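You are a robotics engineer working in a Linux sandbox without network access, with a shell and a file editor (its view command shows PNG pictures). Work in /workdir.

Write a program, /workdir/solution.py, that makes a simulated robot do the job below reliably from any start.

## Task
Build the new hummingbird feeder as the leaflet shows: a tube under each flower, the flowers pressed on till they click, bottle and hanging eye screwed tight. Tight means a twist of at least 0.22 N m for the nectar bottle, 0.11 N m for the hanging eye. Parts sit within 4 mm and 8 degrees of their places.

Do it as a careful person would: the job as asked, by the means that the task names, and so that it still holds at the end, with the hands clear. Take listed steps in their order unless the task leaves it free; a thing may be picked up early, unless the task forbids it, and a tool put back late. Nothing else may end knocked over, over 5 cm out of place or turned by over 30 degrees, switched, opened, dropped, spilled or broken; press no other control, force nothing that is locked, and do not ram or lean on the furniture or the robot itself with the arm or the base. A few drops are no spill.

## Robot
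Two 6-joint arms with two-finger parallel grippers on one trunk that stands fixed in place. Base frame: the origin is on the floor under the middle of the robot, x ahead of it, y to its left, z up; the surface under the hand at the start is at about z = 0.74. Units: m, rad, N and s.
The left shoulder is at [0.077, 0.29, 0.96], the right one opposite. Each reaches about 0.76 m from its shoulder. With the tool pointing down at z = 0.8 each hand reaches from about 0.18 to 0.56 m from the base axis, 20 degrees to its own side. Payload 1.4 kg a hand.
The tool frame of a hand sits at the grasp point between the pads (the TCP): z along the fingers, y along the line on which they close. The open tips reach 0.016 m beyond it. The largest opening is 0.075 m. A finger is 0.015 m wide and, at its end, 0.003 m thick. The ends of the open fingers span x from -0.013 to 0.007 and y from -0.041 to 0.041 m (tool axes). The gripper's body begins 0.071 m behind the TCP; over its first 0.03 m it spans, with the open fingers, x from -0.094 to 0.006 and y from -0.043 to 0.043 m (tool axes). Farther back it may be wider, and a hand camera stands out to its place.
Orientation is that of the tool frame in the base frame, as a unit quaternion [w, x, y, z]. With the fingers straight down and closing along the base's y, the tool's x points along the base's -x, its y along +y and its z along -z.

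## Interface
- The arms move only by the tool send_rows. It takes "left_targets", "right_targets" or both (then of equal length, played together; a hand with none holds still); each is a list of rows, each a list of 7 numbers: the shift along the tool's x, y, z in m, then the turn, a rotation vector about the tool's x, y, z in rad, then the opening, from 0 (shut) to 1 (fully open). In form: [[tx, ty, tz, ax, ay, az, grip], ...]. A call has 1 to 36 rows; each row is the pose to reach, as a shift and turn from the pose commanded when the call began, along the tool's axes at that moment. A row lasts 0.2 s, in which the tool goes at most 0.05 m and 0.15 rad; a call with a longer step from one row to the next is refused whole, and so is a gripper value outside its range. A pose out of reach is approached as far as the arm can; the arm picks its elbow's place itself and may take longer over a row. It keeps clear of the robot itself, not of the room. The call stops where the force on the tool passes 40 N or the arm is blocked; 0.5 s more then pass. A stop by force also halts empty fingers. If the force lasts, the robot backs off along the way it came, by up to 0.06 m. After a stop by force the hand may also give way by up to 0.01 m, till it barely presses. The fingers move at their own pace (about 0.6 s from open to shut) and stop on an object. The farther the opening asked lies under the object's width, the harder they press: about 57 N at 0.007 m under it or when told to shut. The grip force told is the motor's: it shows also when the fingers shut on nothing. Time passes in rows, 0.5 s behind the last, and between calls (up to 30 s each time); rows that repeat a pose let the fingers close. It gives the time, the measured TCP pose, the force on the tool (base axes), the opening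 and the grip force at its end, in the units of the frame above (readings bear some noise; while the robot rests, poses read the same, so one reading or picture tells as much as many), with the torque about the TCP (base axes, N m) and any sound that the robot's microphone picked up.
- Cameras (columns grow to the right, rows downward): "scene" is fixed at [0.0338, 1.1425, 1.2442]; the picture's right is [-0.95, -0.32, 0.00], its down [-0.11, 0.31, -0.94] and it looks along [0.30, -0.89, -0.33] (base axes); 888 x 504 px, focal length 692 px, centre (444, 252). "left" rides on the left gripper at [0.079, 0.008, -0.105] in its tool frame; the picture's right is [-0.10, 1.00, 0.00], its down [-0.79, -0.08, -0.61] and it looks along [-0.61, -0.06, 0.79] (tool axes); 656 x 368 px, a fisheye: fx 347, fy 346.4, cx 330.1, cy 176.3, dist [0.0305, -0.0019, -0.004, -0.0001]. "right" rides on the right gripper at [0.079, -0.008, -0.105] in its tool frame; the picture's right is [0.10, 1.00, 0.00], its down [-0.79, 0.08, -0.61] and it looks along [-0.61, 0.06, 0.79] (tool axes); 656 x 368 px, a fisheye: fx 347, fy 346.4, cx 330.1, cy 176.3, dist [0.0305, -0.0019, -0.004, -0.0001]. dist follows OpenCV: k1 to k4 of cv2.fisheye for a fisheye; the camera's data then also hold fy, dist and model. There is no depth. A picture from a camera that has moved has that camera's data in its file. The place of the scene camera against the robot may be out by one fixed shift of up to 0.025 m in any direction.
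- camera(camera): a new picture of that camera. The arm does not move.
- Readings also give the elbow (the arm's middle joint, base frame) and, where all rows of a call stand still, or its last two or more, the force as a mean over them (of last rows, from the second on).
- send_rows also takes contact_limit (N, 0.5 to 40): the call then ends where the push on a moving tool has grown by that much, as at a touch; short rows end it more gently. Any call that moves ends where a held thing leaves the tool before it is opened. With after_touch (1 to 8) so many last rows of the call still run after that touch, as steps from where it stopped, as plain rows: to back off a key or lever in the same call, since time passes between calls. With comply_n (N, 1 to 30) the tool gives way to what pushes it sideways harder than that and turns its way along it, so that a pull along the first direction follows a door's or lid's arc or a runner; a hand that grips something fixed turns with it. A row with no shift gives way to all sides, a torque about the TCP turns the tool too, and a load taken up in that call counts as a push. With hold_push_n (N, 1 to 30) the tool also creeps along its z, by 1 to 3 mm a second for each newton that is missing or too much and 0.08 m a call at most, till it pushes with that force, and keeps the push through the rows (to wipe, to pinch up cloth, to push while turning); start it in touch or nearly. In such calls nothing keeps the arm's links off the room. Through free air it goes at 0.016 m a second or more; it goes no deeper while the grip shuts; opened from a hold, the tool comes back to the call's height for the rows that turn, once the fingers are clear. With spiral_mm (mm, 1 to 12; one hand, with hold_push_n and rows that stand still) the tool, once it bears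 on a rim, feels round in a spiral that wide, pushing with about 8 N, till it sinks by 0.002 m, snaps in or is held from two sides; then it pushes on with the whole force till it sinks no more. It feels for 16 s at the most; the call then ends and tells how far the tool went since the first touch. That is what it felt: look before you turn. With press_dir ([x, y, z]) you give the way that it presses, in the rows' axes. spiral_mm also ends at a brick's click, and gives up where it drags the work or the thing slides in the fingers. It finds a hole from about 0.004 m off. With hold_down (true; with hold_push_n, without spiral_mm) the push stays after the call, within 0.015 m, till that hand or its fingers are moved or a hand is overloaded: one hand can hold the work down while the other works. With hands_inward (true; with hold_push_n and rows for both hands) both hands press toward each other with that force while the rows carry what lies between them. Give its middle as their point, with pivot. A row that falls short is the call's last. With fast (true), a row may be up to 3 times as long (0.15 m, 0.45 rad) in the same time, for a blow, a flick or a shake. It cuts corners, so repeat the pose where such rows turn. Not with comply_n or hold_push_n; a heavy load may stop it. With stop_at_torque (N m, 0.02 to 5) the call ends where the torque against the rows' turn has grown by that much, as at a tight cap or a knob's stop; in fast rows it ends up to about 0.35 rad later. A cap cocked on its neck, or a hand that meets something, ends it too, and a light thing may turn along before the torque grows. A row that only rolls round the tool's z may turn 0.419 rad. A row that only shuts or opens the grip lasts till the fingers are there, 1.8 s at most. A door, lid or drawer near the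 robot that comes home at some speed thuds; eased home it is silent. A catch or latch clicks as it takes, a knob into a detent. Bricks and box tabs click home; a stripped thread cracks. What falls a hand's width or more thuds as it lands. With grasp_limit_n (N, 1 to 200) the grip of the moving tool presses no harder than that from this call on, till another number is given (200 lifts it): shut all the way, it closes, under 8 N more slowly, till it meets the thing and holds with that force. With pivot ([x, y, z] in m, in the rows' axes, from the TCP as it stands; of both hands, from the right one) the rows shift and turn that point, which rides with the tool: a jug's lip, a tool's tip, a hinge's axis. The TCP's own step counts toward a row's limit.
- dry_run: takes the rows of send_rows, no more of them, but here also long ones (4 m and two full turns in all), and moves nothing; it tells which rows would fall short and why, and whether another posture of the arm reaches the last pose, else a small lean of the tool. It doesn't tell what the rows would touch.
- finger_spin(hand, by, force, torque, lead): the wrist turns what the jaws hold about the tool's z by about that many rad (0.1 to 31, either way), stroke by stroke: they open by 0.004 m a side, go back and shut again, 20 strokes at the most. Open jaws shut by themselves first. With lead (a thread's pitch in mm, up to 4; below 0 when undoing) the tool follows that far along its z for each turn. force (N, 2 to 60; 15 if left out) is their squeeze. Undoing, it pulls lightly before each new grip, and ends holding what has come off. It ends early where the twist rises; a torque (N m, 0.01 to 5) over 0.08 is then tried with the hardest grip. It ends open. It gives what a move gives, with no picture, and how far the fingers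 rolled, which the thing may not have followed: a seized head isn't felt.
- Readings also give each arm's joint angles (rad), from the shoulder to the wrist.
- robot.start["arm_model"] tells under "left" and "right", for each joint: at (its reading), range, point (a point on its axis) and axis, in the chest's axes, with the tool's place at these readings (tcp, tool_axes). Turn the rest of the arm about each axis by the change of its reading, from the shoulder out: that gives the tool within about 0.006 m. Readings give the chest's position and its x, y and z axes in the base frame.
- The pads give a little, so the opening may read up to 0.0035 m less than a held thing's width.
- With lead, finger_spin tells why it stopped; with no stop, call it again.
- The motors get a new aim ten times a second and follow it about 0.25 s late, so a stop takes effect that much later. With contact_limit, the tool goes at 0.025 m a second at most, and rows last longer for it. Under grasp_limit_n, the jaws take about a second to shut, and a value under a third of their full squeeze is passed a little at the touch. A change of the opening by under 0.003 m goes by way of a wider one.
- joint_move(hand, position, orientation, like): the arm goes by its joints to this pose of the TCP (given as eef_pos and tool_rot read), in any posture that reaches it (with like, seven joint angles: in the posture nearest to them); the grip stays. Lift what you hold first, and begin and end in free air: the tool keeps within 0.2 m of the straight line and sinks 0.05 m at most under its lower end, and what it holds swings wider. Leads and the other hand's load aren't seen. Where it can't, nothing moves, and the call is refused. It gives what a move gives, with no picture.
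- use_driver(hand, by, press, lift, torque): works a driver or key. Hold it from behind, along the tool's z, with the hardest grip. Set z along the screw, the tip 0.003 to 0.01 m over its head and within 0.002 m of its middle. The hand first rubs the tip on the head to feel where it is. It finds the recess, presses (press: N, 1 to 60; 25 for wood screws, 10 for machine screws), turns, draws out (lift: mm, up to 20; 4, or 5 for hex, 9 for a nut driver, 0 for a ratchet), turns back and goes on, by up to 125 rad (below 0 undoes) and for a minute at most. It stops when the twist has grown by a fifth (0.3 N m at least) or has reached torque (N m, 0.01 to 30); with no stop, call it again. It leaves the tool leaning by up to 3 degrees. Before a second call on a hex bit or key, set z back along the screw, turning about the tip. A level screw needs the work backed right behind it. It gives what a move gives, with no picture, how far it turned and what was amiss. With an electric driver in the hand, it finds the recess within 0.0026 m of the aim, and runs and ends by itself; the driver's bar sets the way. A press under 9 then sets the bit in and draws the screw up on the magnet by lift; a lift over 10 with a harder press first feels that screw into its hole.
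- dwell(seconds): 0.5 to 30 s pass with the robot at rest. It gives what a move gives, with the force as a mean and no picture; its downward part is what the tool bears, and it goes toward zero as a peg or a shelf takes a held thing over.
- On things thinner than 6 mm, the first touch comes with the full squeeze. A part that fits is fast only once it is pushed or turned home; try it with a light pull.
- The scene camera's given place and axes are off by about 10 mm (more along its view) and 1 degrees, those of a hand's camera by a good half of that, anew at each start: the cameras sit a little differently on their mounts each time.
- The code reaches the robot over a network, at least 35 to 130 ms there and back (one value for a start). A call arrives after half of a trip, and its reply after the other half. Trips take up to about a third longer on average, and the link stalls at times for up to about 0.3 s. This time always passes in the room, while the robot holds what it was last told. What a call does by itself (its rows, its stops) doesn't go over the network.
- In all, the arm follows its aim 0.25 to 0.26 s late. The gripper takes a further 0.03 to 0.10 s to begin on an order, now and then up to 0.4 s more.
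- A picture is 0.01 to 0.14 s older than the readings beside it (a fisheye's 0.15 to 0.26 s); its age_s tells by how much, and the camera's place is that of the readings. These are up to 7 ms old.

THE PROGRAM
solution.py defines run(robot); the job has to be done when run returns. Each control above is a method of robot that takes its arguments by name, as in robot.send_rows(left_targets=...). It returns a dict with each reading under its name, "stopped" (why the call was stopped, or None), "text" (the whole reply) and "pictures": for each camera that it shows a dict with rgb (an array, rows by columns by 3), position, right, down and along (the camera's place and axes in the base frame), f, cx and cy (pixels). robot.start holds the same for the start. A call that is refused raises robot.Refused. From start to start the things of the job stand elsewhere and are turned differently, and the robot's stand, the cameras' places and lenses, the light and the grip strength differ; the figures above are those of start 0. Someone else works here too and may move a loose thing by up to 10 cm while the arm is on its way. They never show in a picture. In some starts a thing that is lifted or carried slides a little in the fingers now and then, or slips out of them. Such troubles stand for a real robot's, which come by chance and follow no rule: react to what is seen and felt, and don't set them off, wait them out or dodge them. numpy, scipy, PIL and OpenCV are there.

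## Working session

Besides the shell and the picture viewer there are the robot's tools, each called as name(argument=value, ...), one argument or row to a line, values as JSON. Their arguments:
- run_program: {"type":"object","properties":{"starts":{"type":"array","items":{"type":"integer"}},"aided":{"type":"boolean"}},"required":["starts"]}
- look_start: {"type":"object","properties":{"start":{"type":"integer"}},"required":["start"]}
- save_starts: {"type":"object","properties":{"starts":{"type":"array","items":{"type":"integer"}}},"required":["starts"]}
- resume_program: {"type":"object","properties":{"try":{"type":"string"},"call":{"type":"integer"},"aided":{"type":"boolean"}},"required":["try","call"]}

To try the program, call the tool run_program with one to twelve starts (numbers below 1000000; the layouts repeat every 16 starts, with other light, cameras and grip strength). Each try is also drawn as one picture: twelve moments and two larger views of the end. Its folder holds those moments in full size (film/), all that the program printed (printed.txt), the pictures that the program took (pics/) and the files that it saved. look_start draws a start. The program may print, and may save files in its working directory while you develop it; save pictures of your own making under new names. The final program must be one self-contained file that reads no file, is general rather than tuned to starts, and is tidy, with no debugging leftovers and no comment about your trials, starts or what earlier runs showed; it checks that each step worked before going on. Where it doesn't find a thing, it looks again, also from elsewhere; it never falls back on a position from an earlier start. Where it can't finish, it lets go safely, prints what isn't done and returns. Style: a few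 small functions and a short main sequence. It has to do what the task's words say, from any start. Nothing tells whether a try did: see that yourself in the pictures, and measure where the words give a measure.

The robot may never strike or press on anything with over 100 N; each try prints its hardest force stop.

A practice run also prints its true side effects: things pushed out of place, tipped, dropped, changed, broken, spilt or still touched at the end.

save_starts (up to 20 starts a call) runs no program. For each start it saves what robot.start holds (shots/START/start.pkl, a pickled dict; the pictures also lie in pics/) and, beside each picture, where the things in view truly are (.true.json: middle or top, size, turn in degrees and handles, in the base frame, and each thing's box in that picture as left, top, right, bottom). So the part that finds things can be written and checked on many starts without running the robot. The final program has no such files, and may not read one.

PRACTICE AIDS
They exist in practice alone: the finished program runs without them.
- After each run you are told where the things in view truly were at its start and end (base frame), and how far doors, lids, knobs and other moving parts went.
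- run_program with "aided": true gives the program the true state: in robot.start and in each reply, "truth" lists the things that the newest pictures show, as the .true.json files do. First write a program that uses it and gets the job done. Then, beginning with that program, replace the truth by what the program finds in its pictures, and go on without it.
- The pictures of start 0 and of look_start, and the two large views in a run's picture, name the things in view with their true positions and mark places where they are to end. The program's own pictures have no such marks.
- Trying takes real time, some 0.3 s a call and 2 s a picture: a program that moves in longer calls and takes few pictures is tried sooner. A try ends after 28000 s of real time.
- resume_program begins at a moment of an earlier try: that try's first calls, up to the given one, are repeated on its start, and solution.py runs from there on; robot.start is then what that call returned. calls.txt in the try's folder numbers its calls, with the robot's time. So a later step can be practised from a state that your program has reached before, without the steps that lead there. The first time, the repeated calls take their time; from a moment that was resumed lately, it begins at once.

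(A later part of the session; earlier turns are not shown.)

```bash
cd /workdir && cat lib/p5_plan.py
```

```text
# ---------------------------------------------------------------- planning

ALL_ROUND = np.arange(24) * pi / 12
TILTS = np.radians([*range(-49, 50, 7), 51.5, 53, 54.5, 56.5])
# With the elbow bent less than this (rad), the hand does not keep still.
STEADY_ELBOW = 0.72
# The lowest corners of the camera and the palm.
BODY_CORNERS = np.array([(x, y * sign, z) for sign in (1, -1)
                         for x, y, z in ((106, 20, -124), (90, 20, -103), (-94, 43, -62), (6, 43, -68))]) * MM
# From the camera along z to what the fingertips hold.
SIGHT_LINE = at(0.0795, 0, -0.1055) @ turn(y=-0.53)
# The robot's own plate and shoulders.
ROBOT = np.array([*product(np.linspace(0.09, 0.15, 6), np.arange(-0.45, 0.46, 0.01), (0.81, 0.835, 0.86)),
                  *[(x + dx, y + dy, z) for x, y, _ in SHOULDER.values()
                    for dx, dy in arc(0.068) for z in np.arange(0.87, 1.1, 0.02)]])

# How a part is held: the height on its axis, the directions in which the pads may close,
# its width there (mm), and a cost for a hold that is only second best.
HOLDS = {
    'basin': [(57, ALL_ROUND, 18, 0)],
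    'cover': [(14.5, ALL_ROUND, 37.6, 0)],
    'tube': [(27, ALL_ROUND, 14.3, 0)],
    'flower': [(14, np.arange(10) * pi / 5, 30, 0), (14, (np.arange(10) + 0.5) * pi / 5, 31, 0.5)],
    'perch': [(37, (pi / 2, -pi / 2), 56, 0), (36, (0, pi), 7.7, 3)],
    'ring': [(3, ALL_ROUND, 35.5, 0)],
    'bottle': [(72, ALL_ROUND, 56, 0)],
    'moat': [(21, ALL_ROUND, 51.5, 0)],
    'eye': [(26, (pi / 2, -pi / 2), 5, 0), (26, (0, pi), 28, 0.25)],
}
# By how much the pads may stay short of a far part's middle, and above it.
SHORTFALLS = [(0, 0), *product((0.006, 0.009, 0.012), (0, 0.0025))]
Grasp = namedtuple('Grasp', 'T width tilt short cost')
Goals = namedtuple('Goals', 'poses costs depth')
Plan = namedtuple('Plan', 'cost body side grasp opening goals')
# The tool's pose about the point that it holds, for each tilt.
APPROACHES = np.array([turn(y=-tilt) @ DOWN @ at(0.001 - 0.003 * np.sin(tilt), 0, -PADS[2]) for tilt in TILTS])


def unknown_dots(world):
    """A steep hill over every large place far back where neither bare table nor a known thing has shown."""
    unknown = cv2.morphologyEx(1 - world.bare, cv2.MORPH_CLOSE, np.ones((5, 5))) & (1 - footprints(world.things(), 0.02))
    unknown = cv2.morphologyEx(unknown, cv2.MORPH_OPEN, np.ones((11, 11)))
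    unknown[(MAP_POINTS[..., 0] < 0.5) | (abs(MAP_POINTS[..., 1]) > 0.52)] = 0
    height = cv2.distanceTransform(unknown, cv2.DIST_L2, 3) * CELL * 3
    return (MAP_POINTS + height[..., None] * [0, 0, 1])[(height > 0) & (height < 0.3)][::3]


def footprints(bodies, margin):
    taken = np.zeros(MAP_CELLS, np.uint8)
    for body in bodies:
        cells = ((body.dots()[:, :2] - MAP_CORNER) / CELL).round().astype(int)
        taken[tuple(np.clip(cells, 0, np.array(MAP_CELLS) - 1).T)] = 1
    return (cv2.distanceTransform(1 - taken, cv2.DIST_L2, 3) * CELL <= margin).astype(np.uint8)


def obstacles(world, moving=None):
    """Dots on everything but what the hands hold, the thing that is to be moved and what rides on it."""
    fixed = [body for body in world.things()
             if not isinstance(body.parent, Hand) and not (moving and moving in (body, body.parent))]
    return np.vstack([ROBOT, unknown_dots(world), *[body.dots() for body in fixed]]).astype('f', order='F')


def tip_corners(opening):
    return np.array([(x, y * (opening / 2 + 0.003), 0.016) for x, y in product((0.006, -0.005), (1, -1))])


def seen_from(T, dots):
    return T[:3, :3].T.astype('f') @ dots.T - (T[:3, 3] @ T[:3, :3]).astype('f')[:, None]


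def hand_gap(T, opening, dots):
    """The gap between the dots and the fingers, palm and camera of a hand at T, as far as it matters."""
    x, y, z = seen_from(T, dots)
    near = (abs(y) < 0.09) & (z < 0.04) & (z - x < 0.055) & ((x < 0.035) | (z < -0.07))
    x, y, z = x[near], abs(y[near]), z[near]
    outer = opening / 2 + np.maximum(0.0057 - 0.17 * z, 0.0035 - 0.375 * z)
    fingers = x - 0.006, z - 0.016, -0.06 - z, 0.7 * (z - x - 0.021), opening / 2 - 0.01 - y, y - outer
    palm = x - 0.009, -0.1 - x, z + 0.06, -0.25 - z, y - 0.053
    camera = x - 0.108, -x, z + 0.1, -0.17 - z, 0.79 * x + 0.61 * z - 0.01, y - 0.028
    return min(reduce(np.maximum, sides).min(initial=0.04) for sides in (fingers, palm, camera))


def load_gap(T, mesh, dots):
    x, y, z = seen_from(T, dots)
    return np.max([np.hypot(x, y) - mesh.girth, -z, z - 2 * mesh.middle[2]], 0).min()


def clearance(hand, T, opening, dots, load=None):
    """The gap between a hand at T, with its load, and the dots, the table and the zone that the robot keeps out of."""
    gaps = [hand_gap(T, opening, dots) + hand.world.leeway, apply(T, BODY_CORNERS)[:, 2].min() - TABLE_Z,
            12 * (apply(T, tip_corners(opening))[:, 2].min() - TABLE_Z + 0.001)]
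    if T[0, 3] < 0.33 and slack(hand.joints_for(T)) > 0:
        gaps.append(hand_gap(forward(hand.side, hand.joints_for(T)), opening, ROBOT) - 0.016)
    if load:
        gaps.append(load_gap(T @ load.T, load.mesh, dots))
    return min(gaps)


def crowding(gap):
    return np.inf if gap < 0.001 else 3 * max(1 - gap / 0.012, 0) ** 2


def blindness(T, dots):
    """A cost for a pose in which something stands between the camera and the fingertips."""
    x, y, z = seen_from(T @ SIGHT_LINE, dots)
    return 5 * ((np.hypot(x, y) < 0.01) & (z > 0) & (z < 0.115)).any()


def holds(kind, T, rough):
    """Where the pads may close on a part at pose T: point, direction, width and cost. Rough holds take it any way round."""
    for height, directions, width, cost in HOLDS[kind]:
        for direction in np.c_[np.cos(directions), np.sin(directions)] @ T[:3, :2].T:
            yield apply(T, [[0, 0, height * MM]])[0], direction, width * MM, cost
    middle = apply(T, [MESH[kind].middle])[0]
    for direction in np.c_[arc(1), np.zeros(24)] if rough else ():
        extent = (apply(T, MESH[kind].corners) - middle) @ direction
        if np.ptp(extent) < 0.064:
            yield middle + direction * (extent.min() + extent.max()) / 2, direction, np.ptp(extent), 4


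def grasps(kind, T, far=False):
    """Tool poses that hold a part at pose T, with the pads as level as the floor demands; for a far part, poorer ones too."""
    floor = max(apply(T, MESH[kind].corners)[:, 2].min(), TABLE_Z)
    shortfalls = SHORTFALLS if far else SHORTFALLS[:1]
    for (point, (x, y, z), width, cost), (short, high) in product(holds(kind, T, far and abs(T[2, 2]) < 0.5), shortfalls):
        slope = np.clip((point[2] - floor - 0.008) / (width / 2 + 0.012), 0.2, 0.55)
        if abs(z) < slope and short < 0.0065 + 0.19 * width:
            steep, cost = TILTS > (0.7 if short else -pi), cost + 2 * abs(z) + (125 * short) ** 2 + 250 * high
            tools = at(*point) @ turn(z=np.arctan2(-x, y)) @ at(-short, 0, high) @ turn(x=np.arcsin(z)) @ APPROACHES[steep]
            tools[:, 2, 3] += np.maximum(floor + 0.001 - apply(tools, tip_corners(width + 0.012))[..., 2].min(1), 0)
            yield from (Grasp(tool, width, tilt, short, cost) for tool, tilt in zip(tools, TILTS[steep]))


def backed_off(T, distance):
    return at(*unit([0, 0, 1] - T[:3, 2]) * distance) @ T


def shoulder_distance(xy):
    return min(norm(xy - shoulder[:2]) for shoulder in SHOULDER.values())


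def strain(hand, T, reserve=0.0):
    """A cost that grows near the arm's limits and is endless beyond them; a reserve keeps the elbow bent by that much more."""
    q = hand.joints_for(T)
    stretch = np.interp(q[..., 2] - reserve, (0.22, 0.42, 0.7, 0.9), (8, 3, 0.3, 0))
    cost = 0.1 * q[..., 5] ** 2 + np.maximum(0.3 - slack(q), 0) * 2 + stretch
    return np.where((slack(q) > 0.06) & (q[..., 2] > 0.42), cost, np.inf)


def distrust(hand, T):
    """A cost near the poses in which things have gone wrong."""
    scale = np.array([0.6, 0.6, 0.6, 0.06])
    return sum(1.2 * np.exp(-(((T - setback) / scale) ** 2).sum((-1, -2))) for setback in hand.setbacks)


def awkwardness(hand, T, depth=0):
    """The cost of working at a pose; to set a part into a seat that deep, the camera must look down and the elbow be bent."""
    tilt = np.arctan2(-T[..., 2, 0], -T[..., 2, 2])
    cost = (tilt - 0.15) ** 2 + distrust(hand, T)
    if not depth:
        return cost + strain(hand, T) + np.minimum(0.2 * strain(hand, at(z=0.02) @ T), 1)
    return cost + np.maximum(strain(hand, T), strain(hand, at(z=depth + 0.005) @ T, 0.2)) + 10 * np.maximum(abs(tilt) - 0.6, 0)


def cheapest(plans):
    return min(filter(None, plans), key=lambda plan: plan[0], default=None)


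def easiest_place(hand, places, costs, width, dots, limit=np.inf):
    """The cost and index of the best of some tool poses at which to let go, if it is under the limit."""
    best = limit, None
    for k in np.argsort(costs)[:40]:
        if costs[k] < best[0] - 0.05:
            higher = dots[dots[:, 2] > apply(places[k], tip_corners(width))[:, 2].min() + 0.005]
            gap = min(clearance(hand, at(z=0.007) @ places[k], width + 0.01, dots), clearance(hand, places[k], width + 0.01, higher))
            best = cheapest([best, (costs[k] + crowding(2 * gap) + blindness(at(z=0.007) @ places[k], dots), k)])
    return best


def easiest_goal(world, hand, body, goals):
    """The index of the goal to which the hand best takes what it holds, or None."""
    places = goals.poses @ inv(body.T)
    costs = awkwardness(hand, places, goals.depth) + goals.costs
    return easiest_place(hand, places, costs, hand.width, obstacles(world, body))[1]


def approach(hand, grasp, dots):
    """The cost of getting the fingers round a part among its neighbours, and the best opening for it."""
    best = np.inf, None
    for spare, risk in ((0.032, -0.1), (0.019, 0), (0.013, 0.6), (0.009, 2), (0.006, 4)):
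        if risk < best[0] and (risk >= 0 or grasp.width < 0.015):
            gap = clearance(hand, grasp.T, grasp.width + spare, dots)
            best = cheapest([best, (crowding(gap) + risk, grasp.width + spare)])
            if gap < -spare / 2:
                break
    if best[1] is None:
        return best
    on_the_way = max(crowding(clearance(hand, backed_off(grasp.T, way), best[1], dots)) for way in (0.02, 0.045))
    return best[0] + on_the_way + blindness(grasp.T, dots), best[1]


def plan_transfer(world, body, start, goals, dots):
    """The easiest arm and grasp for moving a part from a pose to one of the goals."""
    far = shoulder_distance(start[:2, 3]) > (0.62 if lean(start) < 0.5 else 0.48) and not goals.depth
    best, options = Plan(np.inf, *[None] * 5), list(grasps(body.kind, start, far))
    picks = np.reshape([grasp.T for grasp in options], (-1, 4, 4))
    for hand in world.hands.values() if len(picks) and len(goals.poses) else ():
        costs = awkwardness(hand, picks) + [grasp.cost for grasp in options]
        if body.kind == 'tube':
            costs += 5 * (hand.joints_for(picks)[:, 2] < STEADY_ELBOW + 0.06)
        usable = np.flatnonzero(costs < best.cost)
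        places = goals.poses @ inv(start) @ picks[usable, None]
        costs = costs[usable, None] + awkwardness(hand, places, goals.depth) + goals.costs
        for tried, k in enumerate(np.argsort(costs.min(1))):
            if costs[k].min() + 0.02 * tried >= best.cost:
                break
            grasp = options[usable[k]]
            tight, opening = approach(hand, grasp, dots)
            cost, goal = easiest_place(hand, places[k], costs[k] + tight, grasp.width, dots, best.cost)
            if goal is not None:
                best = Plan(cost, body, hand.side, grasp, opening, goals)
    return best if best.body else None


def free_spots(world, body, centre, count):
    """Places on the bare table with room around them for the body, the nearest to a point first."""
    others = [other for other in world.things() if body not in (other, other.parent)]
    table = cv2.morphologyEx(world.bare | footprints(world.things(), 0.02), cv2.MORPH_CLOSE, np.ones((7, 7)))
    room = cv2.distanceTransform(table, cv2.DIST_L2, 3) * CELL > max(0.75 * body.mesh.girth, 0.07)
    points, spots = MAP_POINTS[room & (footprints(others, max(body.mesh.radius + 0.015, 0.05)) == 0)][:, :2], []
    while len(points) and len(spots) < count:
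        spots.append(points[norm(points - centre, axis=1).argmin()])
        points = points[norm(points - spots[-1], axis=1) > 0.08]
    return spots


def table_stops(world, body, centre):
    """Poses in which the part could be left on free places near a point; slim parts stand badly."""
    tilts = (0, pi / 2) if len(KINDS[body.kind].tilts) > 1 else (0,)
    spins = FIVE if lean(body.pose()) > 2.5 else FIVE[:1]
    stops = [(resting(body.kind, tipped(body.kind, tilt, yaw) @ spin, spot),
              2 * norm(spot - centre) + (4 * (not tilt) if body.kind in ('tube', 'perch') else tilt))
             for spot, tilt, yaw, spin in product(free_spots(world, body, centre, 8 - len(spins)), tilts, ALL_ROUND[::2], spins)]
    if not stops:
        raise Hopeless('there is no room on the table')
    return Goals(*map(np.array, zip(*stops)), 0)


def within_grasp(world, body):
    return bool(plan_transfer(world, body, body.pose(), Goals(body.pose()[None], 0, 0), obstacles(world, body)))


def plan_relay(world, body, goals):
    """The first move of the easiest way to a goal that leads over one or two stops on the table."""
    dots, start = obstacles(world, body), body.pose()
    stops = table_stops(world, body, np.array([0.42, np.clip(start[1, 3], -0.2, 0.2)]))
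    for _ in range(2 * within_grasp(world, body)):
        onward = [plan_transfer(world, body, stop, goals, dots) for stop in stops.poses]
        useful = [k for k, plan in enumerate(onward) if plan]
        goals = Goals(stops.poses[useful], stops.costs[useful] + [1 + onward[k].cost for k in useful], 0)
        plan = plan_transfer(world, body, start, goals, dots)
        if plan or not useful:
            return plan
    return None


def turned_about(axis, T, angles):
    """The pose T turned clockwise about the vertical through a point, by each of the angles."""
    return np.array([at(*axis) @ turn(z=-angle) @ at(*-axis) for angle in angles]) @ T


def sweep(hand, axis, T):
    """How far a hand at T can turn clockwise about the vertical through a point, up to half a turn."""
    angles = np.linspace(0, 3.1, 32)
    return angles[max(np.cumprod(strain(hand, turned_about(axis, T, angles)) < 0.7).sum() - 1, 0)]


def plan_stroke(world, body):
    """The arm and grasp with which a part on its thread can be turned farthest."""
    plans, axis = [], body.pose()[:3, 3]
    for hand, grasp in product(world.hands.values(), grasps(body.kind, upright(body.pose()))):
        if 0.1 < grasp.tilt < 0.8 and strain(hand, grasp.T) < 0.8 and strain(hand, backed_off(grasp.T, 0.02)) < np.inf:
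            cost = 2 * abs(grasp.tilt - 0.24) + grasp.cost + 3 * norm((hand.T - grasp.T)[:3, 3]) + distrust(hand, grasp.T)
            plans.append(Plan(cost - sweep(hand, axis, grasp.T), body, hand.side, grasp, max(grasp.width, 0.028) + 0.019, None))
    return cheapest(plans)


def stretched(hand, T, most=0.5):
    """Joint angles for a pose, with the tool leant outward about its tip by as much as reach demands."""
    axis = np.cross([0, 0, 1], unit((SHOULDER[hand.side] - T[:3, 3]) * [1, 1, 0]))
    for tilt in np.arange(0, most, 0.02):
        q = hand.joints_for(pose(T[:3, 3], rot(axis * tilt) @ T[:3, :3]))
        if slack(q) > 0.025 and q[2] > 0.38:
            return q
    return np.full(6, np.nan)


def straight(hand, start, end, step):
    """Joint angles along the straight way between two tool poses."""
    shift, spin = end[:3, 3] - start[:3, 3], rotvec(end @ inv(start))
    shares = np.linspace(0, 1, int(max(norm(shift) / step, norm(spin) / 0.09)) + 2)[1:]
    return np.array([stretched(hand, pose(start[:3, 3] + shift * s, rot(spin * s) @ start[:3, :3])) for s in shares])


def raised(hand, T, height):
    """Joint angles for the pose lifted to a height, and drawn in toward the shoulder if reach demands."""
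    inward = unit((SHOULDER[hand.side] - T[:3, 3]) * [1, 1, 0])
    for draw in np.arange(0, 0.45, 0.01):
        q = stretched(hand, at(*inward[:2] * draw, max(height - T[2, 3], 0)) @ T, min(0.05 + 5 * draw, 0.8))
        if slack(q) > 0 and q[2] > min(0.38 + 6 * (height - T[2, 3]), 0.7):
            break
    return q


def paced(corners):
    """Joint angles a row apart along straight ways between the corners; a stretched arm goes more slowly."""
    path = [corners[0]]
    for corner in corners[1:]:
        rows = 2
        while rows > 1:
            step = 0.085 * np.clip((path[-1][2] - 0.15) / 0.75, 0.4, 1)
            rows = int(abs((corner - path[-1]) * [1.3, 1.3, 1, 1, 1, 0.7]).max() / step) + 1
            path.append(path[-1] + (corner - path[-1]) / rows)


def plan_route(world, hand, end, opening, load):
    """The lowest way up, across and down that keeps the hand and its load well clear of everything."""
    dots, best = obstacles(world, load), (-np.inf, None)
    ends = [(T[:3, 3], clearance(hand, T, opening, dots, load)) for T in (hand.T, end)]
    for height in min(hand.T[2, 3], end[2, 3]) + np.arange(0, 0.3, 0.025):
        corners = [hand.q, raised(hand, hand.T, height), raised(hand, end, height), stretched(hand, end)]
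        if np.isnan(corners).any():
            continue
        path = paced(corners)
        margin = min(clearance(hand, T, opening, dots, load)
                     - min(0.02, *[gap + 0.15 * norm(T[:3, 3] - p) - 0.003 for p, gap in ends])
                     for T in map(hand.true_pose, path))
        best = max(best, (margin, path), key=lambda pair: pair[0])
        if margin > 0:
            break
    return best[1]
```

```bash
cd /workdir && cat lib/p6_arm.py && sed -n 1,250p lib/p7_job.py
```

```text
# ---------------------------------------------------------------- moving an arm

STIFFNESS = np.array([80, 80, 80, 40, 10, 10])
SAG = np.array([0, -5, -3.3, -1, 0, 0]) * MM
# Limits of the grip (N); a part that is held by its edge would shoot out of a firm one.
FIRM, GENTLE = 200, 6
# Dying swings of the wrist, in units of its joints' friction.
SHAKE = np.linspace([0, 0, 0, 2.3, 2.8, 2.8], [0, 0, 0, 0.9, 0.9, 0.9], 9) * (-1) ** np.arange(9)[:, None]


def friction(q):
    """How far each joint trails its command."""
    return np.array([8, 16 + 17 * abs(np.sin(q[1])), 15.4, 16, 14.3, 14.7]) * MM


class Arm:
    """Moves one hand to true poses, leading each joint by as much as its friction holds it back."""

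    def __init__(self, robot, world, side):
        self.robot, self.world, self.side = robot, world, side
        self.command, self.opening = self.hand.q, FULL_OPENING
        self.sag, self.clicks = SAG.copy(), 0

    @property
    def hand(self):
        return self.world.hands[self.side]

    @property
    def load(self):
        return next(iter(self.world.riders(self.hand)), None)

    def rows_to(self, commands):
        """Take up to a call's worth of joint commands off the list; steps that are too long for a row are split."""
        path = [self.command]
        while commands and len(path) <= 36 and abs(path[-1] - path[0])[[0, 4, 5]].sum() < 2.7:
            step, change = inv(forward(self.side, path[-1])) @ forward(self.side, commands[0]), commands[0] - path[-1]
            rows = int(max(norm(step[:3, 3]) / 0.045, norm(rotvec(step)) / 0.14, abs(change).max() / 0.2)) + 1
            path.append(commands.pop(0) if rows == 1 else path[-1] + change / rows)
        return path[1:]

    def send(self, commands, opening=None, **options):
        """Play joint commands as rows; a new opening applies from half way on."""
        commands = list(np.clip(commands, Q_LOW + [0, 0, 0.3, 0.01, 0.01, 0.01], Q_HIGH - 0.01))
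        openings = [self.opening] * (len(commands) // 2)
        self.opening = self.opening if opening is None else min(opening, FULL_OPENING)
        while commands:
            path = self.rows_to(commands)
            steps = [inv(forward(self.side, self.command)) @ forward(self.side, q) for q in path]
            rows = [np.r_[T[:3, 3], rotvec(T), (openings.pop() if openings else self.opening) / FULL_OPENING].tolist() for T in steps]
            reply = self.robot.send_rows(**{self.side + '_targets': rows}, **options)
            self.hand.read(reply)
            self.command = self.hand.q if reply['stopped'] else path[-1]
            heard = str(reply.get('heard'))
            self.clicks += heard.count('snap') - heard.count('pop')
            if reply['stopped'] or 'out of reach' in reply['text']:
                self.rest()
            if reply['stopped'] and 'torque' not in reply['stopped']:
                raise Mishap(reply['stopped'])
            if reply['stopped']:
                break
        return reply

    def rest(self):
        """Command outright the pose that the hand is in; rows count from the command, so errors in it would add up."""
        q = np.clip(self.hand.q + self.sag, Q_LOW + 0.01, Q_HIGH - 0.01)
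        T = forward(self.side, q)
        orientation = np.roll(Rotation.from_matrix(T[:3, :3]).as_quat(), 1)
        with suppress(self.robot.Refused):
            self.hand.read(self.robot.joint_move(hand=self.side, position=T[:3, 3].tolist(), orientation=orientation.tolist()))
            self.command = q

    def follow(self, path, hold=2, relax=True, push=0.0, twist=0.0, **options):
        """Go along joint angles, while the load bears down with a push (N) and clockwise with a twist (N m)."""
        if path is None or np.isnan(path).any():
            raise Mishap('there is no way to that pose')
        path = np.vstack([self.hand.q, path])
        lead, commands = np.zeros(6), []
        for before, q in zip(path, path[1:]):
            lead = np.clip(lead + (q - before) / 0.0015, -1, 1)
            commands.append(q + self.sag + lead * friction(q) + self.effort(q, push, twist) * (not relax))
        end = path[-1] + self.sag + self.effort(path[-1], push, twist)
        return self.send(commands + [end + lead * friction(end)] * hold + [end] * relax, **options)

    def effort(self, q, push, twist):
        """How far the command must lie beyond the joints for such a push and twist."""
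        q = q + self.hand.error[:6]
        foot = forward(self.side, q) @ (self.load.T if self.load else at(z=0.016))
        return -np.array([0, 0, push, 0, 0, twist]) @ jacobian(self.side, q, foot[:3, 3]) / STIFFNESS

    def move(self, T, step=0.01, **options):
        return self.follow(straight(self.hand, self.hand.T, T, step), **options)

    def rise(self, height):
        self.move(self.hand.true_pose(raised(self.hand, self.hand.T, self.hand.T[2, 3] + height)), 0.005)

    def travel(self, T, opening=None):
        route = plan_route(self.world, self.hand, T, max(opening or 0, self.hand.width), self.load)
        self.follow(route, opening=opening)
        self.rest()

    def turn(self, axis, angle, **options):
        angles = np.linspace(0, angle, int(angle / 0.1) + 2)[1:]
        return self.follow(self.hand.joints_for(turned_about(axis, self.hand.T, angles)), relax=False, **options)

    def swing(self, T):
        """Turn the wrist to a pose nearby, while the fingertips keep to the straight way."""
        ends = self.hand.q, self.hand.joints_for(T)
        steps = int(abs(ends[1] - ends[0]).max() / 0.12) + 2
        poses = np.array([self.hand.true_pose(q) for q in np.linspace(*ends, steps)])
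        poses[:, :3, 3] = np.linspace(self.hand.T[:3, 3], T[:3, 3], steps)
        self.follow([stretched(self.hand, T) for T in poses[1:]])

    def error(self, T, point):
        """The shift of a point of the tool, and the turn, that would bring the hand to T."""
        return (apply(T, [point]) - apply(self.hand.T, [point]))[0], rotvec(T @ inv(self.hand.T))

    def settle(self, T, point, across, height):
        """Bring a point of the tool to where it is at T: by the whole arm, then by the wrist alone."""
        for attempt in range(4):
            shift, spin = self.error(T, point)
            if abs(shift[2]) < height * (1 + attempt / 4) and norm(shift[:2]) < 0.004 and norm(spin[:2]) < 0.035:
                break
            self.move(T)
            self.sag += 0.25 * np.clip(self.command - self.sag - self.hand.q, -0.01, 0.01) * [0, 1, 1, 1, 0, 0]
        for attempt in range(2):
            shift, spin = self.error(T, point)
            if norm(shift[:2]) > across * (1 + attempt / 2) or abs(spin[2]) > 0.015 + 10 * across:
                self.shake(T, point, 0.6 * across / height)

    def shake(self, T, point, level=0.0):
        """Shake the wrist free of its friction, so that a point of the tool comes to rest over where it is at T, or level with it too."""
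        q, (shift, spin) = self.hand.q, self.error(T, point)
        J = jacobian(self.side, q + self.hand.error[:6], apply(self.hand.T, [point])[0] - self.hand.shift)
        weights = np.array([1, 1, level, 0, 0, 0.1])
        change = np.clip(np.linalg.pinv(J[:, 3:] * weights[:, None]) @ (np.r_[shift, spin] * weights), -0.05, 0.05)
        middle = np.r_[self.command[:3], (q + self.sag)[3:] + change - 0.002]
        self.send([*(middle + SHAKE * friction(q)), middle])

    def grip(self, opening, force=FIRM):
        self.opening = min(opening, FULL_OPENING)
        self.send([self.command] * 2, grasp_limit_n=force)

    def look(self, search=()):
        """Take a picture and learn from it; a stretched arm needs a moment to come to rest."""
        if self.hand.q[2] < STEADY_ELBOW:
            self.hand.read(self.robot.dwell(seconds=1))
        picture = Picture(self.robot.camera(camera=self.side)['pictures'][self.side]['rgb'])
        self.world.observe(self.hand, picture, search)
        return picture
# ---------------------------------------------------------------- building

# In the leaflet's order: on what each part sits and where, how deep it goes in,
# how far short of that it may stop in the fingers, and the push (N) that sets it home.
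Place = namedtuple('Place', 'host seats depth short push')
PLACES = {
    'cover': Place('basin', [at(z=0.028)], 0.037, 0.003, 3),
    'tube': Place('cover', [T @ at(0.05, 0, -0.017) for T in FIVE], 0.02, 0.012, 1.5),
    'flower': Place('tube', [at(z=0.0235)], 0.0085, 0.003, 8),
    'perch': Place('basin', [T @ at(0.1039, 0, 0.006) for T in FIVE], 0.0145, 0.004, 3),
    'ring': Place('basin', [at(z=0.05)], 0.015, 0.008, 1.5),
    'bottle': Place('basin', [at(z=0.0605)], 0.0045, 0.0022, 3),
    'moat': Place('bottle', [at(z=0.1)], 0.0345, 0.012, 1.5),
    'eye': Place('bottle', [at(z=0.131)], 0.0035, 0.0018, 2),
}
# The twist (N m) to be read at the wrist, with a margin for the joints' friction.
TWISTS = {'bottle': 0.5, 'eye': 0.34}
# By how much a held part shows too far along the tool's x.
SIGHT_ERRORS = {'cover': 0.0007, 'flower': 0.001, 'perch': -0.0007}
# Where a seat is tried, one after the other, about the place where it shows: along the tool's x and y.
TRIES = np.array([(0, 0), (0, 0), (-1.3, 0), (1.3, 0), (-2.6, 0), (2.6, 0), (0, 0.9), (0, -0.9), (-4, 0), (4, 0)]) * MM
Seat = namedtuple('Seat', 'host T')

# Poses of the right hand from which the table is looked over: x, y, z, turn and tilt.
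PARK = (0.27, -0.48, 0.97, 0.9, 0)
VIEWS = [(0.30, -0.18, 0.96, 1.4, 0), (0.42, -0.14, 0.97, 0.3, 0.2), (0.36, -0.24, 0.96, -1.2, 0), (0.43, -0.36, 0.97, 0, 0.2)]
NARROW = 0.008
WORKPLACE = np.array([0.35, 0.0])


def view_pose(side, x, y, z, yaw, tilt):
    sign = 1 if side == 'right' else -1
    return at(x, y * sign, z) @ turn(z=yaw * sign) @ turn(y=-tilt) @ DOWN


def seat_pose(seat, height=0.0):
    return upright(seat.host.pose() @ seat.T @ at(z=height))


def seat_goals(kind, seats):
    return Goals(np.array([seat_pose(seat) for seat in seats]), 0, PLACES[kind].depth)


def offset(body, seat):
    return (body.pose() - seat_pose(seat))[:3, 3]


def sits(body, seat, above=0.0035):
    x, y, z = offset(body, seat)
    return np.hypot(x, y) < 0.004 and -0.01 < z < above and lean(body.pose()) < 0.13


def required(plan, kind):
    if not plan:
        raise Hopeless(f'no hand can get at the {kind}')
    return plan


class Builder:
    def __init__(self, robot):
        self.robot, self.world = robot, World(robot.start)
        self.arms = {side: Arm(robot, self.world, side) for side in SHOULDER}
        self.busy, self.last_place = self.arms['right'], WORKPLACE
        self.plan, self.deliveries, self.earlier_clicks = None, 0, 0

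    @property
    def basin(self):
        return self.world.things('basin')[0]

    @property
    def holder(self):
        return next((arm for arm in self.arms.values() if arm.load), None)

    @property
    def clicks(self):
        """How many flowers have been heard to click on and not to pop off again."""
        return sum(arm.clicks for arm in self.arms.values())

    def loose(self, *kinds):
        return [body for body in self.world.things(*kinds) if not body.parent]

    def fitted(self, *kinds):
        return [body for body in self.world.things(*kinds) if isinstance(body.parent, Body)]

    def missing(self, kind):
        return KINDS[kind].count - sum(body.fast for body in self.fitted(kind))

    def open_seats(self, kind, yaws=(0,)):
        """The seats in which no part of the kind is fast yet, each turned by the yaws."""
        host, done = PLACES[kind].host, [body for body in self.fitted(kind) if body.fast]
        seats = [Seat(body, T @ turn(z=yaw)) for body in ([self.basin] if host == 'basin' else self.fitted(host))
                 for T in PLACES[kind].seats for yaw in yaws]
        return [seat for seat in seats if all(norm(offset(body, seat)[:2]) > 0.02 for body in done)]

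    def choices(self, kind):
        """The open seats in every turn that the part may have there."""
        seats = self.open_seats(kind, np.arange(0, 6.28, KINDS[kind].period if kind in ('cover', 'perch') else pi / 12))
        if not seats:
            raise Hopeless(f'there is no seat for a {kind}')
        return seats

    # ------------------------------------------------------------ looking

    def park(self, arm):
        T = view_pose(arm.side, *PARK)
        if norm((arm.hand.T - T)[:3, 3]) > 0.04:
            arm.travel(T)

    def use(self, side):
        """The arm of that side, with the other one out of its way."""
        for arm in self.arms.values():
            if arm.side != side:
                self.park(arm)
        if self.busy.side != side:
            self.busy = self.arms[side]
            self.busy.rest()
        return self.busy

    def survey(self):
        """Look over the table; the arms' offsets are found from its large things first, then everything is."""
        large = ('basin', 'cover', 'ring')
        shots = [(side, arm.hand.q, arm.hand.width, Picture(self.robot.start['pictures'][side]['rgb']))
                 for side, arm in self.arms.items()]
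        for side, _, _, picture in shots * 2:
            self.world.observe(self.world.hands[side], picture, large)
        for side, view in [('right', PARK), *product(['left'], VIEWS + [PARK]), *product(['right'], VIEWS[::-1])]:
            arm = self.arms[side]
            with suppress(Mishap):
                arm.travel(view_pose(side, *view), NARROW)
            shots.append((side, arm.hand.q, arm.hand.width, arm.look(large)))
        self.world.start_over()
        for side, q, width, picture in shots:
            self.world.hands[side].moved(q, width)
            self.world.observe(self.world.hands[side], picture, KINDS)
        self.find('basin')
        self.basin.fast = True

    def views_of(self, xy):
        """Bring the nearer hand, or else the free one, to one view of a place after another."""
        side, other = ('left', 'right') if xy[1] > 0 else ('right', 'left')
        if self.arms[side].load:
            side, xy = other, np.clip(xy, [0, -0.18], [1, 0.18])
        arm, bearing = self.use(side), np.arctan2(*(xy - SHOULDER[side][:2])[::-1])
        for yaw in (0, 1.1, -1.1):
            q = raised(arm.hand, at(*xy, 0.85) @ turn(z=bearing + yaw) @ at(x=-0.07) @ DOWN, 0.94)
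            if slack(q) > 0.03 and clearance(arm.hand, arm.hand.true_pose(q), NARROW, obstacles(self.world)) > 0.012:
                with suppress(Mishap):
                    arm.travel(arm.hand.true_pose(q), NARROW)
                yield arm

    def find(self, kind):
        """Make sure that a loose thing of the kind is known: look near the last place of work, then all over."""
        places = np.array([self.last_place, *product((0.27, 0.45, 0.62), (-0.48, -0.16, 0.16, 0.48))])
        views = (arm for xy in sorted(places, key=lambda xy: norm(xy - self.last_place)) for arm in self.views_of(xy))
        while not self.loose(kind):
            arm = next(views, None)
            if not arm:
                raise Hopeless(f'no {kind} is to be seen')
            arm.look(KINDS)

    def inspect(self, kind):
        """Look where something went wrong, until the basin and all parts of the kind have shown again."""
        for arm in self.views_of(self.last_place if self.basin.credit else self.basin.T[:2, 3]):
            picture = arm.look()
            if self.basin_missed() or any(body.missed and body.fast for body in self.fitted(kind)):
                self.world.relocate(picture, arm.hand, self.basin)
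            for seat in self.open_seats(kind):
                self.world.probe(picture, arm.hand, kind, self.basin, seat_pose(seat))
            self.world.observe(arm.hand, picture, KINDS)
            if not self.in_doubt(kind):
                return
        for body in self.fitted(kind):
            if self.basin.credit and not body.credit and not (body.fast and kind == 'flower'):
                self.world.forget(body)

    def in_doubt(self, kind):
        return self.world.lacks(kind) or not all(body.credit for body in [self.basin, *self.fitted(kind)])

    def basin_missed(self):
        bodies = [self.basin, *self.fitted('cover', 'bottle')]
        return any(body.missed for body in bodies) and not any(body.seen for body in bodies)

    def confirm(self, arm, body):
        """Look, and insist that the picture does not tell against the thing being where it is thought to be."""
        picture = arm.look()
        if arm.load and arm.load.missed:
            self.world.refit(picture, arm.hand, arm.load)
        self.world.reconsider(picture, arm.hand, body)
        if body is not arm.load and (self.basin_missed() if body.kind == 'basin' else body.missed or not body.credit):
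            body.credit = 0
            if not body.parent and not body.fast:
                self.world.forget(body)
                self.world.observe(arm.hand, picture, KINDS)
            raise Mishap(f'the {body.kind} does not show where it was')

    # ------------------------------------------------------------ taking and leaving

    def grasp(self, arm, plan, distances):
        """From nearby, steer the open fingers round the part by sight and shut them on it."""
        body, hold = plan.body, inv(plan.body.pose()) @ plan.grasp.T
        for distance in distances:
            self.confirm(arm, body)
            tolerance = 0.004 if distance else 0.0016
            arm.settle(backed_off(body.pose() @ hold, distance), PADS, tolerance, tolerance)
        if norm(arm.error(body.pose() @ hold, PADS)[0]) > 0.005 - plan.grasp.short / 6:
            raise Mishap(f'the fingers did not get round the {body.kind}')
        arm.grip(plan.grasp.width + 0.005)
        for _ in range(2):
            if arm.opening or arm.hand.width > plan.grasp.width + 0.003:
                arm.grip(0, GENTLE if plan.grasp.short else FIRM)
        note('  width', arm.hand.width)
        if not -0.0045 < arm.hand.width - plan.grasp.width < 0.003:
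            raise Mishap(f'the fingers missed the {body.kind}')
        body.put(arm.hand, inv(arm.hand.T) @ body.pose(), IN_HAND, 0.4, PADS)
        self.plan, self.deliveries, self.earlier_clicks = plan, 0, self.clicks

    def reach(self, plan):
        arm, self.last_place = self.use(plan.side), plan.grasp.T[:2, 3]
        arm.travel(backed_off(plan.grasp.T, 0.045), plan.opening)
        self.grasp(arm, plan, (0.02, 0.001, 0))
        return arm

    def pick(self, plan):
        arm = self.reach(plan)
        arm.rise({'basin': 0.04, 'perch': 0.025}.get(plan.body.kind, 0.02))
        self.confirm(arm, plan.body)

    def release(self, arm, seat=None):
        """Stop pushing, open the fingers and draw them back."""
        body = arm.load
        arm.follow([arm.hand.q], hold=0)
        T = body.pose()
        if seat:
            T = at(*seat_pose(seat, offset(body, seat)[2] * (body.kind in TWISTS))[:3, 3]) @ turn(z=heading(T))
            body.put(self.basin, inv(self.basin.pose()) @ T, SEATED, 0.3)
        elif lean(T) < 0.3:
            body.put(None, resting(body.kind, turn(z=heading(T)), T[:2, 3]), STANDING)
        else:
            body.put(None, T, FALLEN)
        arm.grip(max(arm.hand.width, 0.028) + 0.019 if body.kind in TWISTS else arm.hand.width + 0.011)
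        arm.move(backed_off(arm.hand.T, 0.025), 0.006)

    def set_down(self, arm, T):
        body, self.last_place = arm.load, T[:2, 3]
        arm.travel(at(z=0.04 if body is self.basin else 0.016) @ T @ inv(body.T))
        self.confirm(arm, body)
        arm.settle(at(z=0.004) @ T @ inv(body.T), PADS, 0.004, 0.003)
        arm.move(at(z=(T - body.pose())[2, 3] - 0.001) @ arm.hand.T, 0.002, push=0.7)
        self.release(arm)
        self.confirm(arm, body)
```

```bash
cd /workdir && sed -n 251,541p lib/p7_job.py
```

```text
    def put_away(self, arm):
        """Leave the load on the table: where it was meant to go, or else anywhere near."""
        stops = table_stops(self.world, arm.load, (arm.hand.T[:2, 3] + MIDDLE[arm.side][:2]) / 2)
        for goals in [self.plan.goals, stops] if self.plan.goals and not self.plan.goals.depth else [stops]:
            goal = easiest_goal(self.world, arm.hand, arm.load, goals)
            if goal is not None:
                return self.set_down(arm, goals.poses[goal])
        T = resting(arm.load.kind, pose(R=arm.load.pose()[:3, :3]), stops.poses[0, :2, 3])
        return self.set_down(arm, T)

    def withdraw(self):
        """After a mishap: remember the pose, feel whether the load is still held, and draw the hand back."""
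        arm, body = self.busy, self.busy.load
        arm.hand.setbacks.append(arm.hand.T)
        if body:
            arm.grip(0)
            if arm.hand.width < 0.6 * self.plan.grasp.width:
                self.last_place = arm.hand.T[:2, 3]
                self.lose(body)
            elif self.caught(arm):
                body.fast |= self.clicked(arm)
                self.release(arm, Seat(self.basin, inv(self.basin.pose()) @ body.pose()))
        if not arm.load and not arm.opening:
            arm.grip(arm.hand.width + 0.012)
        if arm.hand.T[2, 3] < 0.93 or arm.load:
            arm.rise(0.04)

    def caught(self, arm):
        """Whether lifting the load might lift the feeder with it."""
        body = arm.load
        threaded = body.kind in TWISTS and any(sits(body, seat) for seat in self.open_seats(body.kind))
        return threaded or self.clicked(arm) or (body.fast and body is not self.basin)

    def lose(self, body):
        if body.kind == 'basin':
            body.put(None, resting('basin', turn(z=heading(body.pose())), body.pose()[:2, 3]), STANDING)
            body.credit = 0
        else:
            self.world.forget(body)

    # ------------------------------------------------------------ fitting

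    def peek(self, arm, T):
        """Check on the basin from one side of a pose in which the load will hide it."""
        dots = obstacles(self.world)
        poses = [at(z=height) @ T @ at(y=y) for height, y in product((0.01, 0.04, 0.07), (-0.1, 0.1))]
        costs = [strain(arm.hand, T) + crowding(clearance(arm.hand, T, arm.hand.width, dots, arm.load) - 0.01)
                 + norm((T - arm.hand.T)[:3, 3]) for T in poses]
        if min(costs) < np.inf:
            arm.travel(poses[np.argmin(costs)])
            self.confirm(arm, self.basin)

    def aim(self, arm, seat, height, tolerance):
        """Hold the load's lower end at a height over its seat, going by what the camera shows of both."""
        body = arm.load
        for _ in range(3):
            self.confirm(arm, self.basin)
            target = seat_pose(seat, height) @ inv(body.T)
            shift, spin = arm.error(target, body.T[:3, 3])
            if norm(shift[:2]) < 1.3 * tolerance and abs(shift[2]) < 0.0015 + tolerance and norm(spin) < 0.05:
                break
            if norm(shift[:2]) > 0.012:
                arm.travel(at(z=0.008) @ target)
            else:
                arm.settle(target, body.T[:3, 3], tolerance, 0.001 + tolerance)

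    def lower(self, arm, seat):
        """Lower the load, gently at first, and tell whether it went into the seat."""
        body, place = arm.load, PLACES[arm.load.kind]
        if self.clicked(arm):
            return True
        entry = min(max(place.depth - 0.006, 0), offset(body, seat)[2])
        for height, short, push, step in ((entry, min(place.short, 0.003), 1.5, 0.002), (0, place.short, place.push, 0.004)):
            arm.move(seat_pose(seat, min(height, offset(body, seat)[2] - 0.001)) @ inv(body.T), step, push=push)
            note('  down', height, offset(body, seat))
            if offset(body, seat)[2] > height + short or self.clicked(arm):
                return self.clicked(arm)
        for push in (12, 18, 25) if body.kind == 'flower' else ():
            if not self.clicked(arm):
                arm.move(at(z=-0.002) @ arm.hand.T, push=push)
        return body.kind != 'flower' or self.clicked(arm)

    def clicked(self, arm):
        self.earlier_clicks = min(self.earlier_clicks, self.clicks)
        return arm.load.kind == 'flower' and self.clicks > self.earlier_clicks

    def insert(self, arm, seat):
        """Set the load into its seat; where it stays on the rim, learn from that, lift it and try a little to one side."""
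        body, depth = arm.load, PLACES[arm.load.kind].depth
        if (sits(body, seat, depth) and self.lower(arm, seat)) or body.fast:
            return
        if body.kind == 'cover':
            self.peek(arm, seat_pose(seat, depth + 0.016) @ inv(body.T))
        arm.travel(seat_pose(seat, depth + 0.016) @ inv(body.T))
        self.aim(arm, seat, depth + 0.007, 0.004)
        for shift in TRIES + [SIGHT_ERRORS.get(body.kind, 0), 0]:
            aside = Seat(seat.host, at(*(arm.hand.T[:2, :2] @ shift) @ seat.host.pose()[:2, :2]) @ seat.T)
            self.aim(arm, aside, depth + 0.003, 0.0007)
            note('  aimed', offset(body, aside), wrap(heading(body.pose()) - heading(seat_pose(seat))), lean(body.pose()), 'q%.2f' % body.quality)
            if self.lower(arm, aside):
                return
            self.confirm(arm, self.basin)
            if abs(offset(body, seat)[2] - depth) < 0.004:
                self.world.touch(body, seat.host, offset(body, seat)[2] - depth)
            note('  touched', offset(body, seat), (offset(body, seat) * [1, 1, 0]) @ arm.hand.T[:3, :2])
            arm.move(at(z=depth + 0.004 - offset(body, seat)[2]) @ arm.hand.T, 0.004)
        self.basin.credit = 0
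        raise Mishap(f'the {body.kind} did not go in')

    def fit(self, arm, seat):
        body, self.last_place = arm.load, self.basin.T[:2, 3]
        self.insert(arm, seat)
        body.fast = body.kind not in TWISTS or self.screw(arm)
        self.leave(arm, seat)

    def leave(self, arm, seat):
        """Let go of a part on its seat, and see that it stays there."""
        body = arm.load
        self.release(arm, seat)
        self.confirm(arm, body)
        note('  after', offset(body, seat), lean(body.pose()), 'q%.2f' % body.quality, body.seen)
        body.fast &= sits(body, seat) or body.kind == 'flower'

    def screw(self, arm):
        """Turn the held part by one stroke; once it resists, go on in small steps. Tells whether it is tight."""
        axis, twist, readings = arm.load.pose()[:3, 3], TWISTS[arm.load.kind], [0]
        reply = arm.turn(axis, sweep(arm.hand, axis, arm.hand.T), push=4, stop_at_torque=0.4 * twist)
        note('  stroke', reply[arm.side + '_ft_torque'][2], arm.load.pose()[:3, 3])
        for _ in range(12 if reply['stopped'] else 0):
            readings.append(arm.turn(axis, 0.02, push=10, twist=twist)[arm.side + '_ft_torque'][2])
            note('  tighten', readings[-1], heading(arm.hand.T @ DOWN), arm.load.pose()[:3, 3])
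            if np.mean(readings[-2:]) >= twist:
                return True
        return False

    # ------------------------------------------------------------ choosing the next step

    def plan_basin(self, points, sides, limit):
        """A move of the basin that brings some of its points within easy reach of those arms, if they are not and there is room."""
        def distance(T):
            return min(norm((apply(T @ inv(self.basin.T), points) - SHOULDER[side])[:, :2], axis=1).mean() for side in sides)

        if distance(self.basin.T) < limit:
            return None
        stops = [resting('basin', turn(z=heading(self.basin.T) + yaw), xy)
                 for xy in free_spots(self.world, self.basin, WORKPLACE, 2) for yaw in ALL_ROUND[::2] if abs(xy[1]) < 0.17]
        stops = np.array([T for T in stops if distance(T) < distance(self.basin.T) - 0.05])
        goals = Goals(stops, np.array([15 * distance(T) for T in stops]), 0)
        return plan_transfer(self.world, self.basin, self.basin.T, goals, obstacles(self.world, self.basin))

    def plan_clearing(self, bodies, kinds, gap):
        """A move that takes a loose part of those kinds, which is nearer than the gap to one of the bodies, well away from it."""
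        def distance(other, T):
            return min((load_gap(T, other.mesh, body.dots()) for body in bodies if body is not other), default=1)

        for other in sorted(self.loose(*kinds), key=lambda other: distance(other, other.T)):
            if distance(other, other.T) < gap:
                aside = np.array([0.05, 0.3 * np.sign(other.T[1, 3])]) * (other is not self.basin)
                poses, costs, _ = table_stops(self.world, other, WORKPLACE + aside)
                costs += [3 * (1 - T[2, 2]) if distance(other, T) > gap + 0.01 else np.inf for T in poses]
                plan = plan_transfer(self.world, other, other.T, Goals(poses, costs, 0), obstacles(self.world, other))
                if plan:
                    return plan
        return None

    def plan_fetch(self, bodies, goals):
        """The easiest move that brings one of the loose parts to a seat, or to a stop on its way there."""
        plan = cheapest(plan_transfer(self.world, body, body.pose(), goals, obstacles(self.world, body)) for body in bodies)
        if not plan or plan.cost > 2.5:
            plan = cheapest([plan, *[plan_relay(self.world, body, goals) for body in ([plan.body] if plan else bodies)]])
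        return plan

    def plans(self, kind):
        """Moves that would help, the most urgent first; fallen parts go before the others, while there is a choice of seats."""
        goals, parts = seat_goals(kind, self.choices(kind)), self.loose(kind)
        fallen = [body for body in parts if lean(body.T) > 0.5]
        yield self.plan_clearing(parts, ['bottle'], 0.002)
        if not self.fitted(kind, 'ring'):
            yield self.plan_basin([self.basin.T[:3, 3]], SHOULDER, 0.5 if self.fitted('cover') else 0.45)
        yield self.plan_fetch(fallen, goals)
        yield self.plan_clearing(fallen, PLACES, 0.015)
        plan = self.plan_fetch([body for body in parts if body not in fallen], goals)
        if (not plan or plan.cost > 2.5) and not self.fitted('ring') and any(within_grasp(self.world, body) for body in parts):
            yield self.plan_clearing([self.basin], ['bottle'], 0.02)
            yield self.plan_basin(goals.poses[:, :3, 3], [plan.side] if plan else SHOULDER, 0.55 if plan else 0.4)
        yield plan
        yield self.plan_clearing(parts, HOLDS, 0.025)

    def fetch(self, kind):
        """Pick up what has to be moved next; if nothing can be, allow the fingers to brush past things."""
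        self.find(kind)
        for self.world.leeway in (0, 0.004):
            plan = next(filter(None, self.plans(kind)), None)
            if plan:
                break
        self.pick(required(plan, kind))

    def deliver(self, arm):
        """Take the load to the easiest seat, unless it is bound for the table or has not gone in with this hold."""
        self.deliveries += 1
        if arm.load.kind in PLACES and self.deliveries <= 3 and (not self.plan.goals or self.plan.goals.depth):
            seats = self.choices(arm.load.kind)
            goal = easiest_goal(self.world, arm.hand, arm.load, seat_goals(arm.load.kind, seats))
            if goal is not None:
                return self.fit(arm, seats[goal])
        return self.put_away(arm)

    def go_on(self, body):
        """Take hold of a part that is on its seat but not yet home, and screw or press it on."""
        seat = min(self.choices(body.kind), key=lambda seat: norm((seat_pose(seat) - body.pose()) * [1, 1, 1, 100]))
        return self.screw_on(body, seat) if body.kind in TWISTS else self.press_on(body, seat)

    def press_on(self, body, seat):
        plan = plan_transfer(self.world, body, body.pose(), seat_goals(body.kind, [seat]), obstacles(self.world, body) - [0, 0, 0.004])
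        self.fit(self.reach(required(plan, body.kind)), seat)

    def screw_on(self, body, seat):
        plan = required(plan_stroke(self.world, body), body.kind)
        arm, start = self.use(plan.side), backed_off(plan.grasp.T, 0.02)
        if norm((arm.hand.T - start)[:3, 3]) < 0.025 and arm.opening > plan.opening - 0.004:
            arm.swing(start)
        else:
            arm.travel(backed_off(start, 0.025), plan.opening)
        self.grasp(arm, plan, (0.001, 0))
        body.fast = self.screw(arm)
        self.leave(arm, seat)

    def advance(self, kind):
        begun = [body for body in self.fitted(kind) if not body.fast]
        if self.holder:
            self.deliver(self.use(self.holder.side))
        elif begun:
            self.go_on(begun[0])
        else:
            self.fetch(kind)

    def complete(self, kind):
        """Fit all parts of one kind, recovering from mishaps."""
        troubled = False
        for _ in range(2 * KINDS[kind].count + 24 + 16 * (kind in TWISTS)):
            try:
                if troubled:
                    self.withdraw()
                    if self.in_doubt(kind):
                        self.inspect(kind)
                    troubled = False
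                if not self.missing(kind):
                    return
                checkpoint(self, kind)
                self.advance(kind)
            except (Mishap, self.robot.Refused) as mishap:
                note('MISHAP', mishap)
                troubled = True
        raise Hopeless(f'the {kind} failed too often')

    def secure_flowers(self):
        """If a flower has popped off its catch, press on one after the other until it clicks again."""
        flowers = sorted(self.fitted('flower'), key=lambda body: -body.T[2, 3])
        for body in flowers * 2:
            try:
                if self.clicks < len(flowers):
                    self.press_on(body, Seat(self.basin, body.T))
            except (Mishap, Hopeless, self.robot.Refused):
                with suppress(Mishap, self.robot.Refused):
                    self.withdraw()

    def stand_clear(self):
        """Put down what is still held, and take both hands away."""
        for arm in [self.busy, *self.arms.values()] * 2:
            with suppress(Mishap, Hopeless, self.robot.Refused):
                if arm.load:
                    self.put_away(arm)
                self.park(arm)


def run(robot):
    builder = Builder(robot)
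    try:
        builder.survey()
        checkpoint(builder, 'survey')
        for kind in PLACES:
            builder.complete(kind)
            builder.secure_flowers()
    except (Hopeless, Mishap, robot.Refused) as reason:
        print(f'Cannot go on: {reason}.')
    finally:
        builder.stand_clear()
    left = [f'{builder.missing(kind)} x {kind}' for kind in PLACES if builder.missing(kind)]
    left += ['a flower has not clicked'] * (builder.clicks < len(builder.fitted('flower')))
    print(f'Not done: {", ".join(left)}.' if left else 'The feeder is built.')
```

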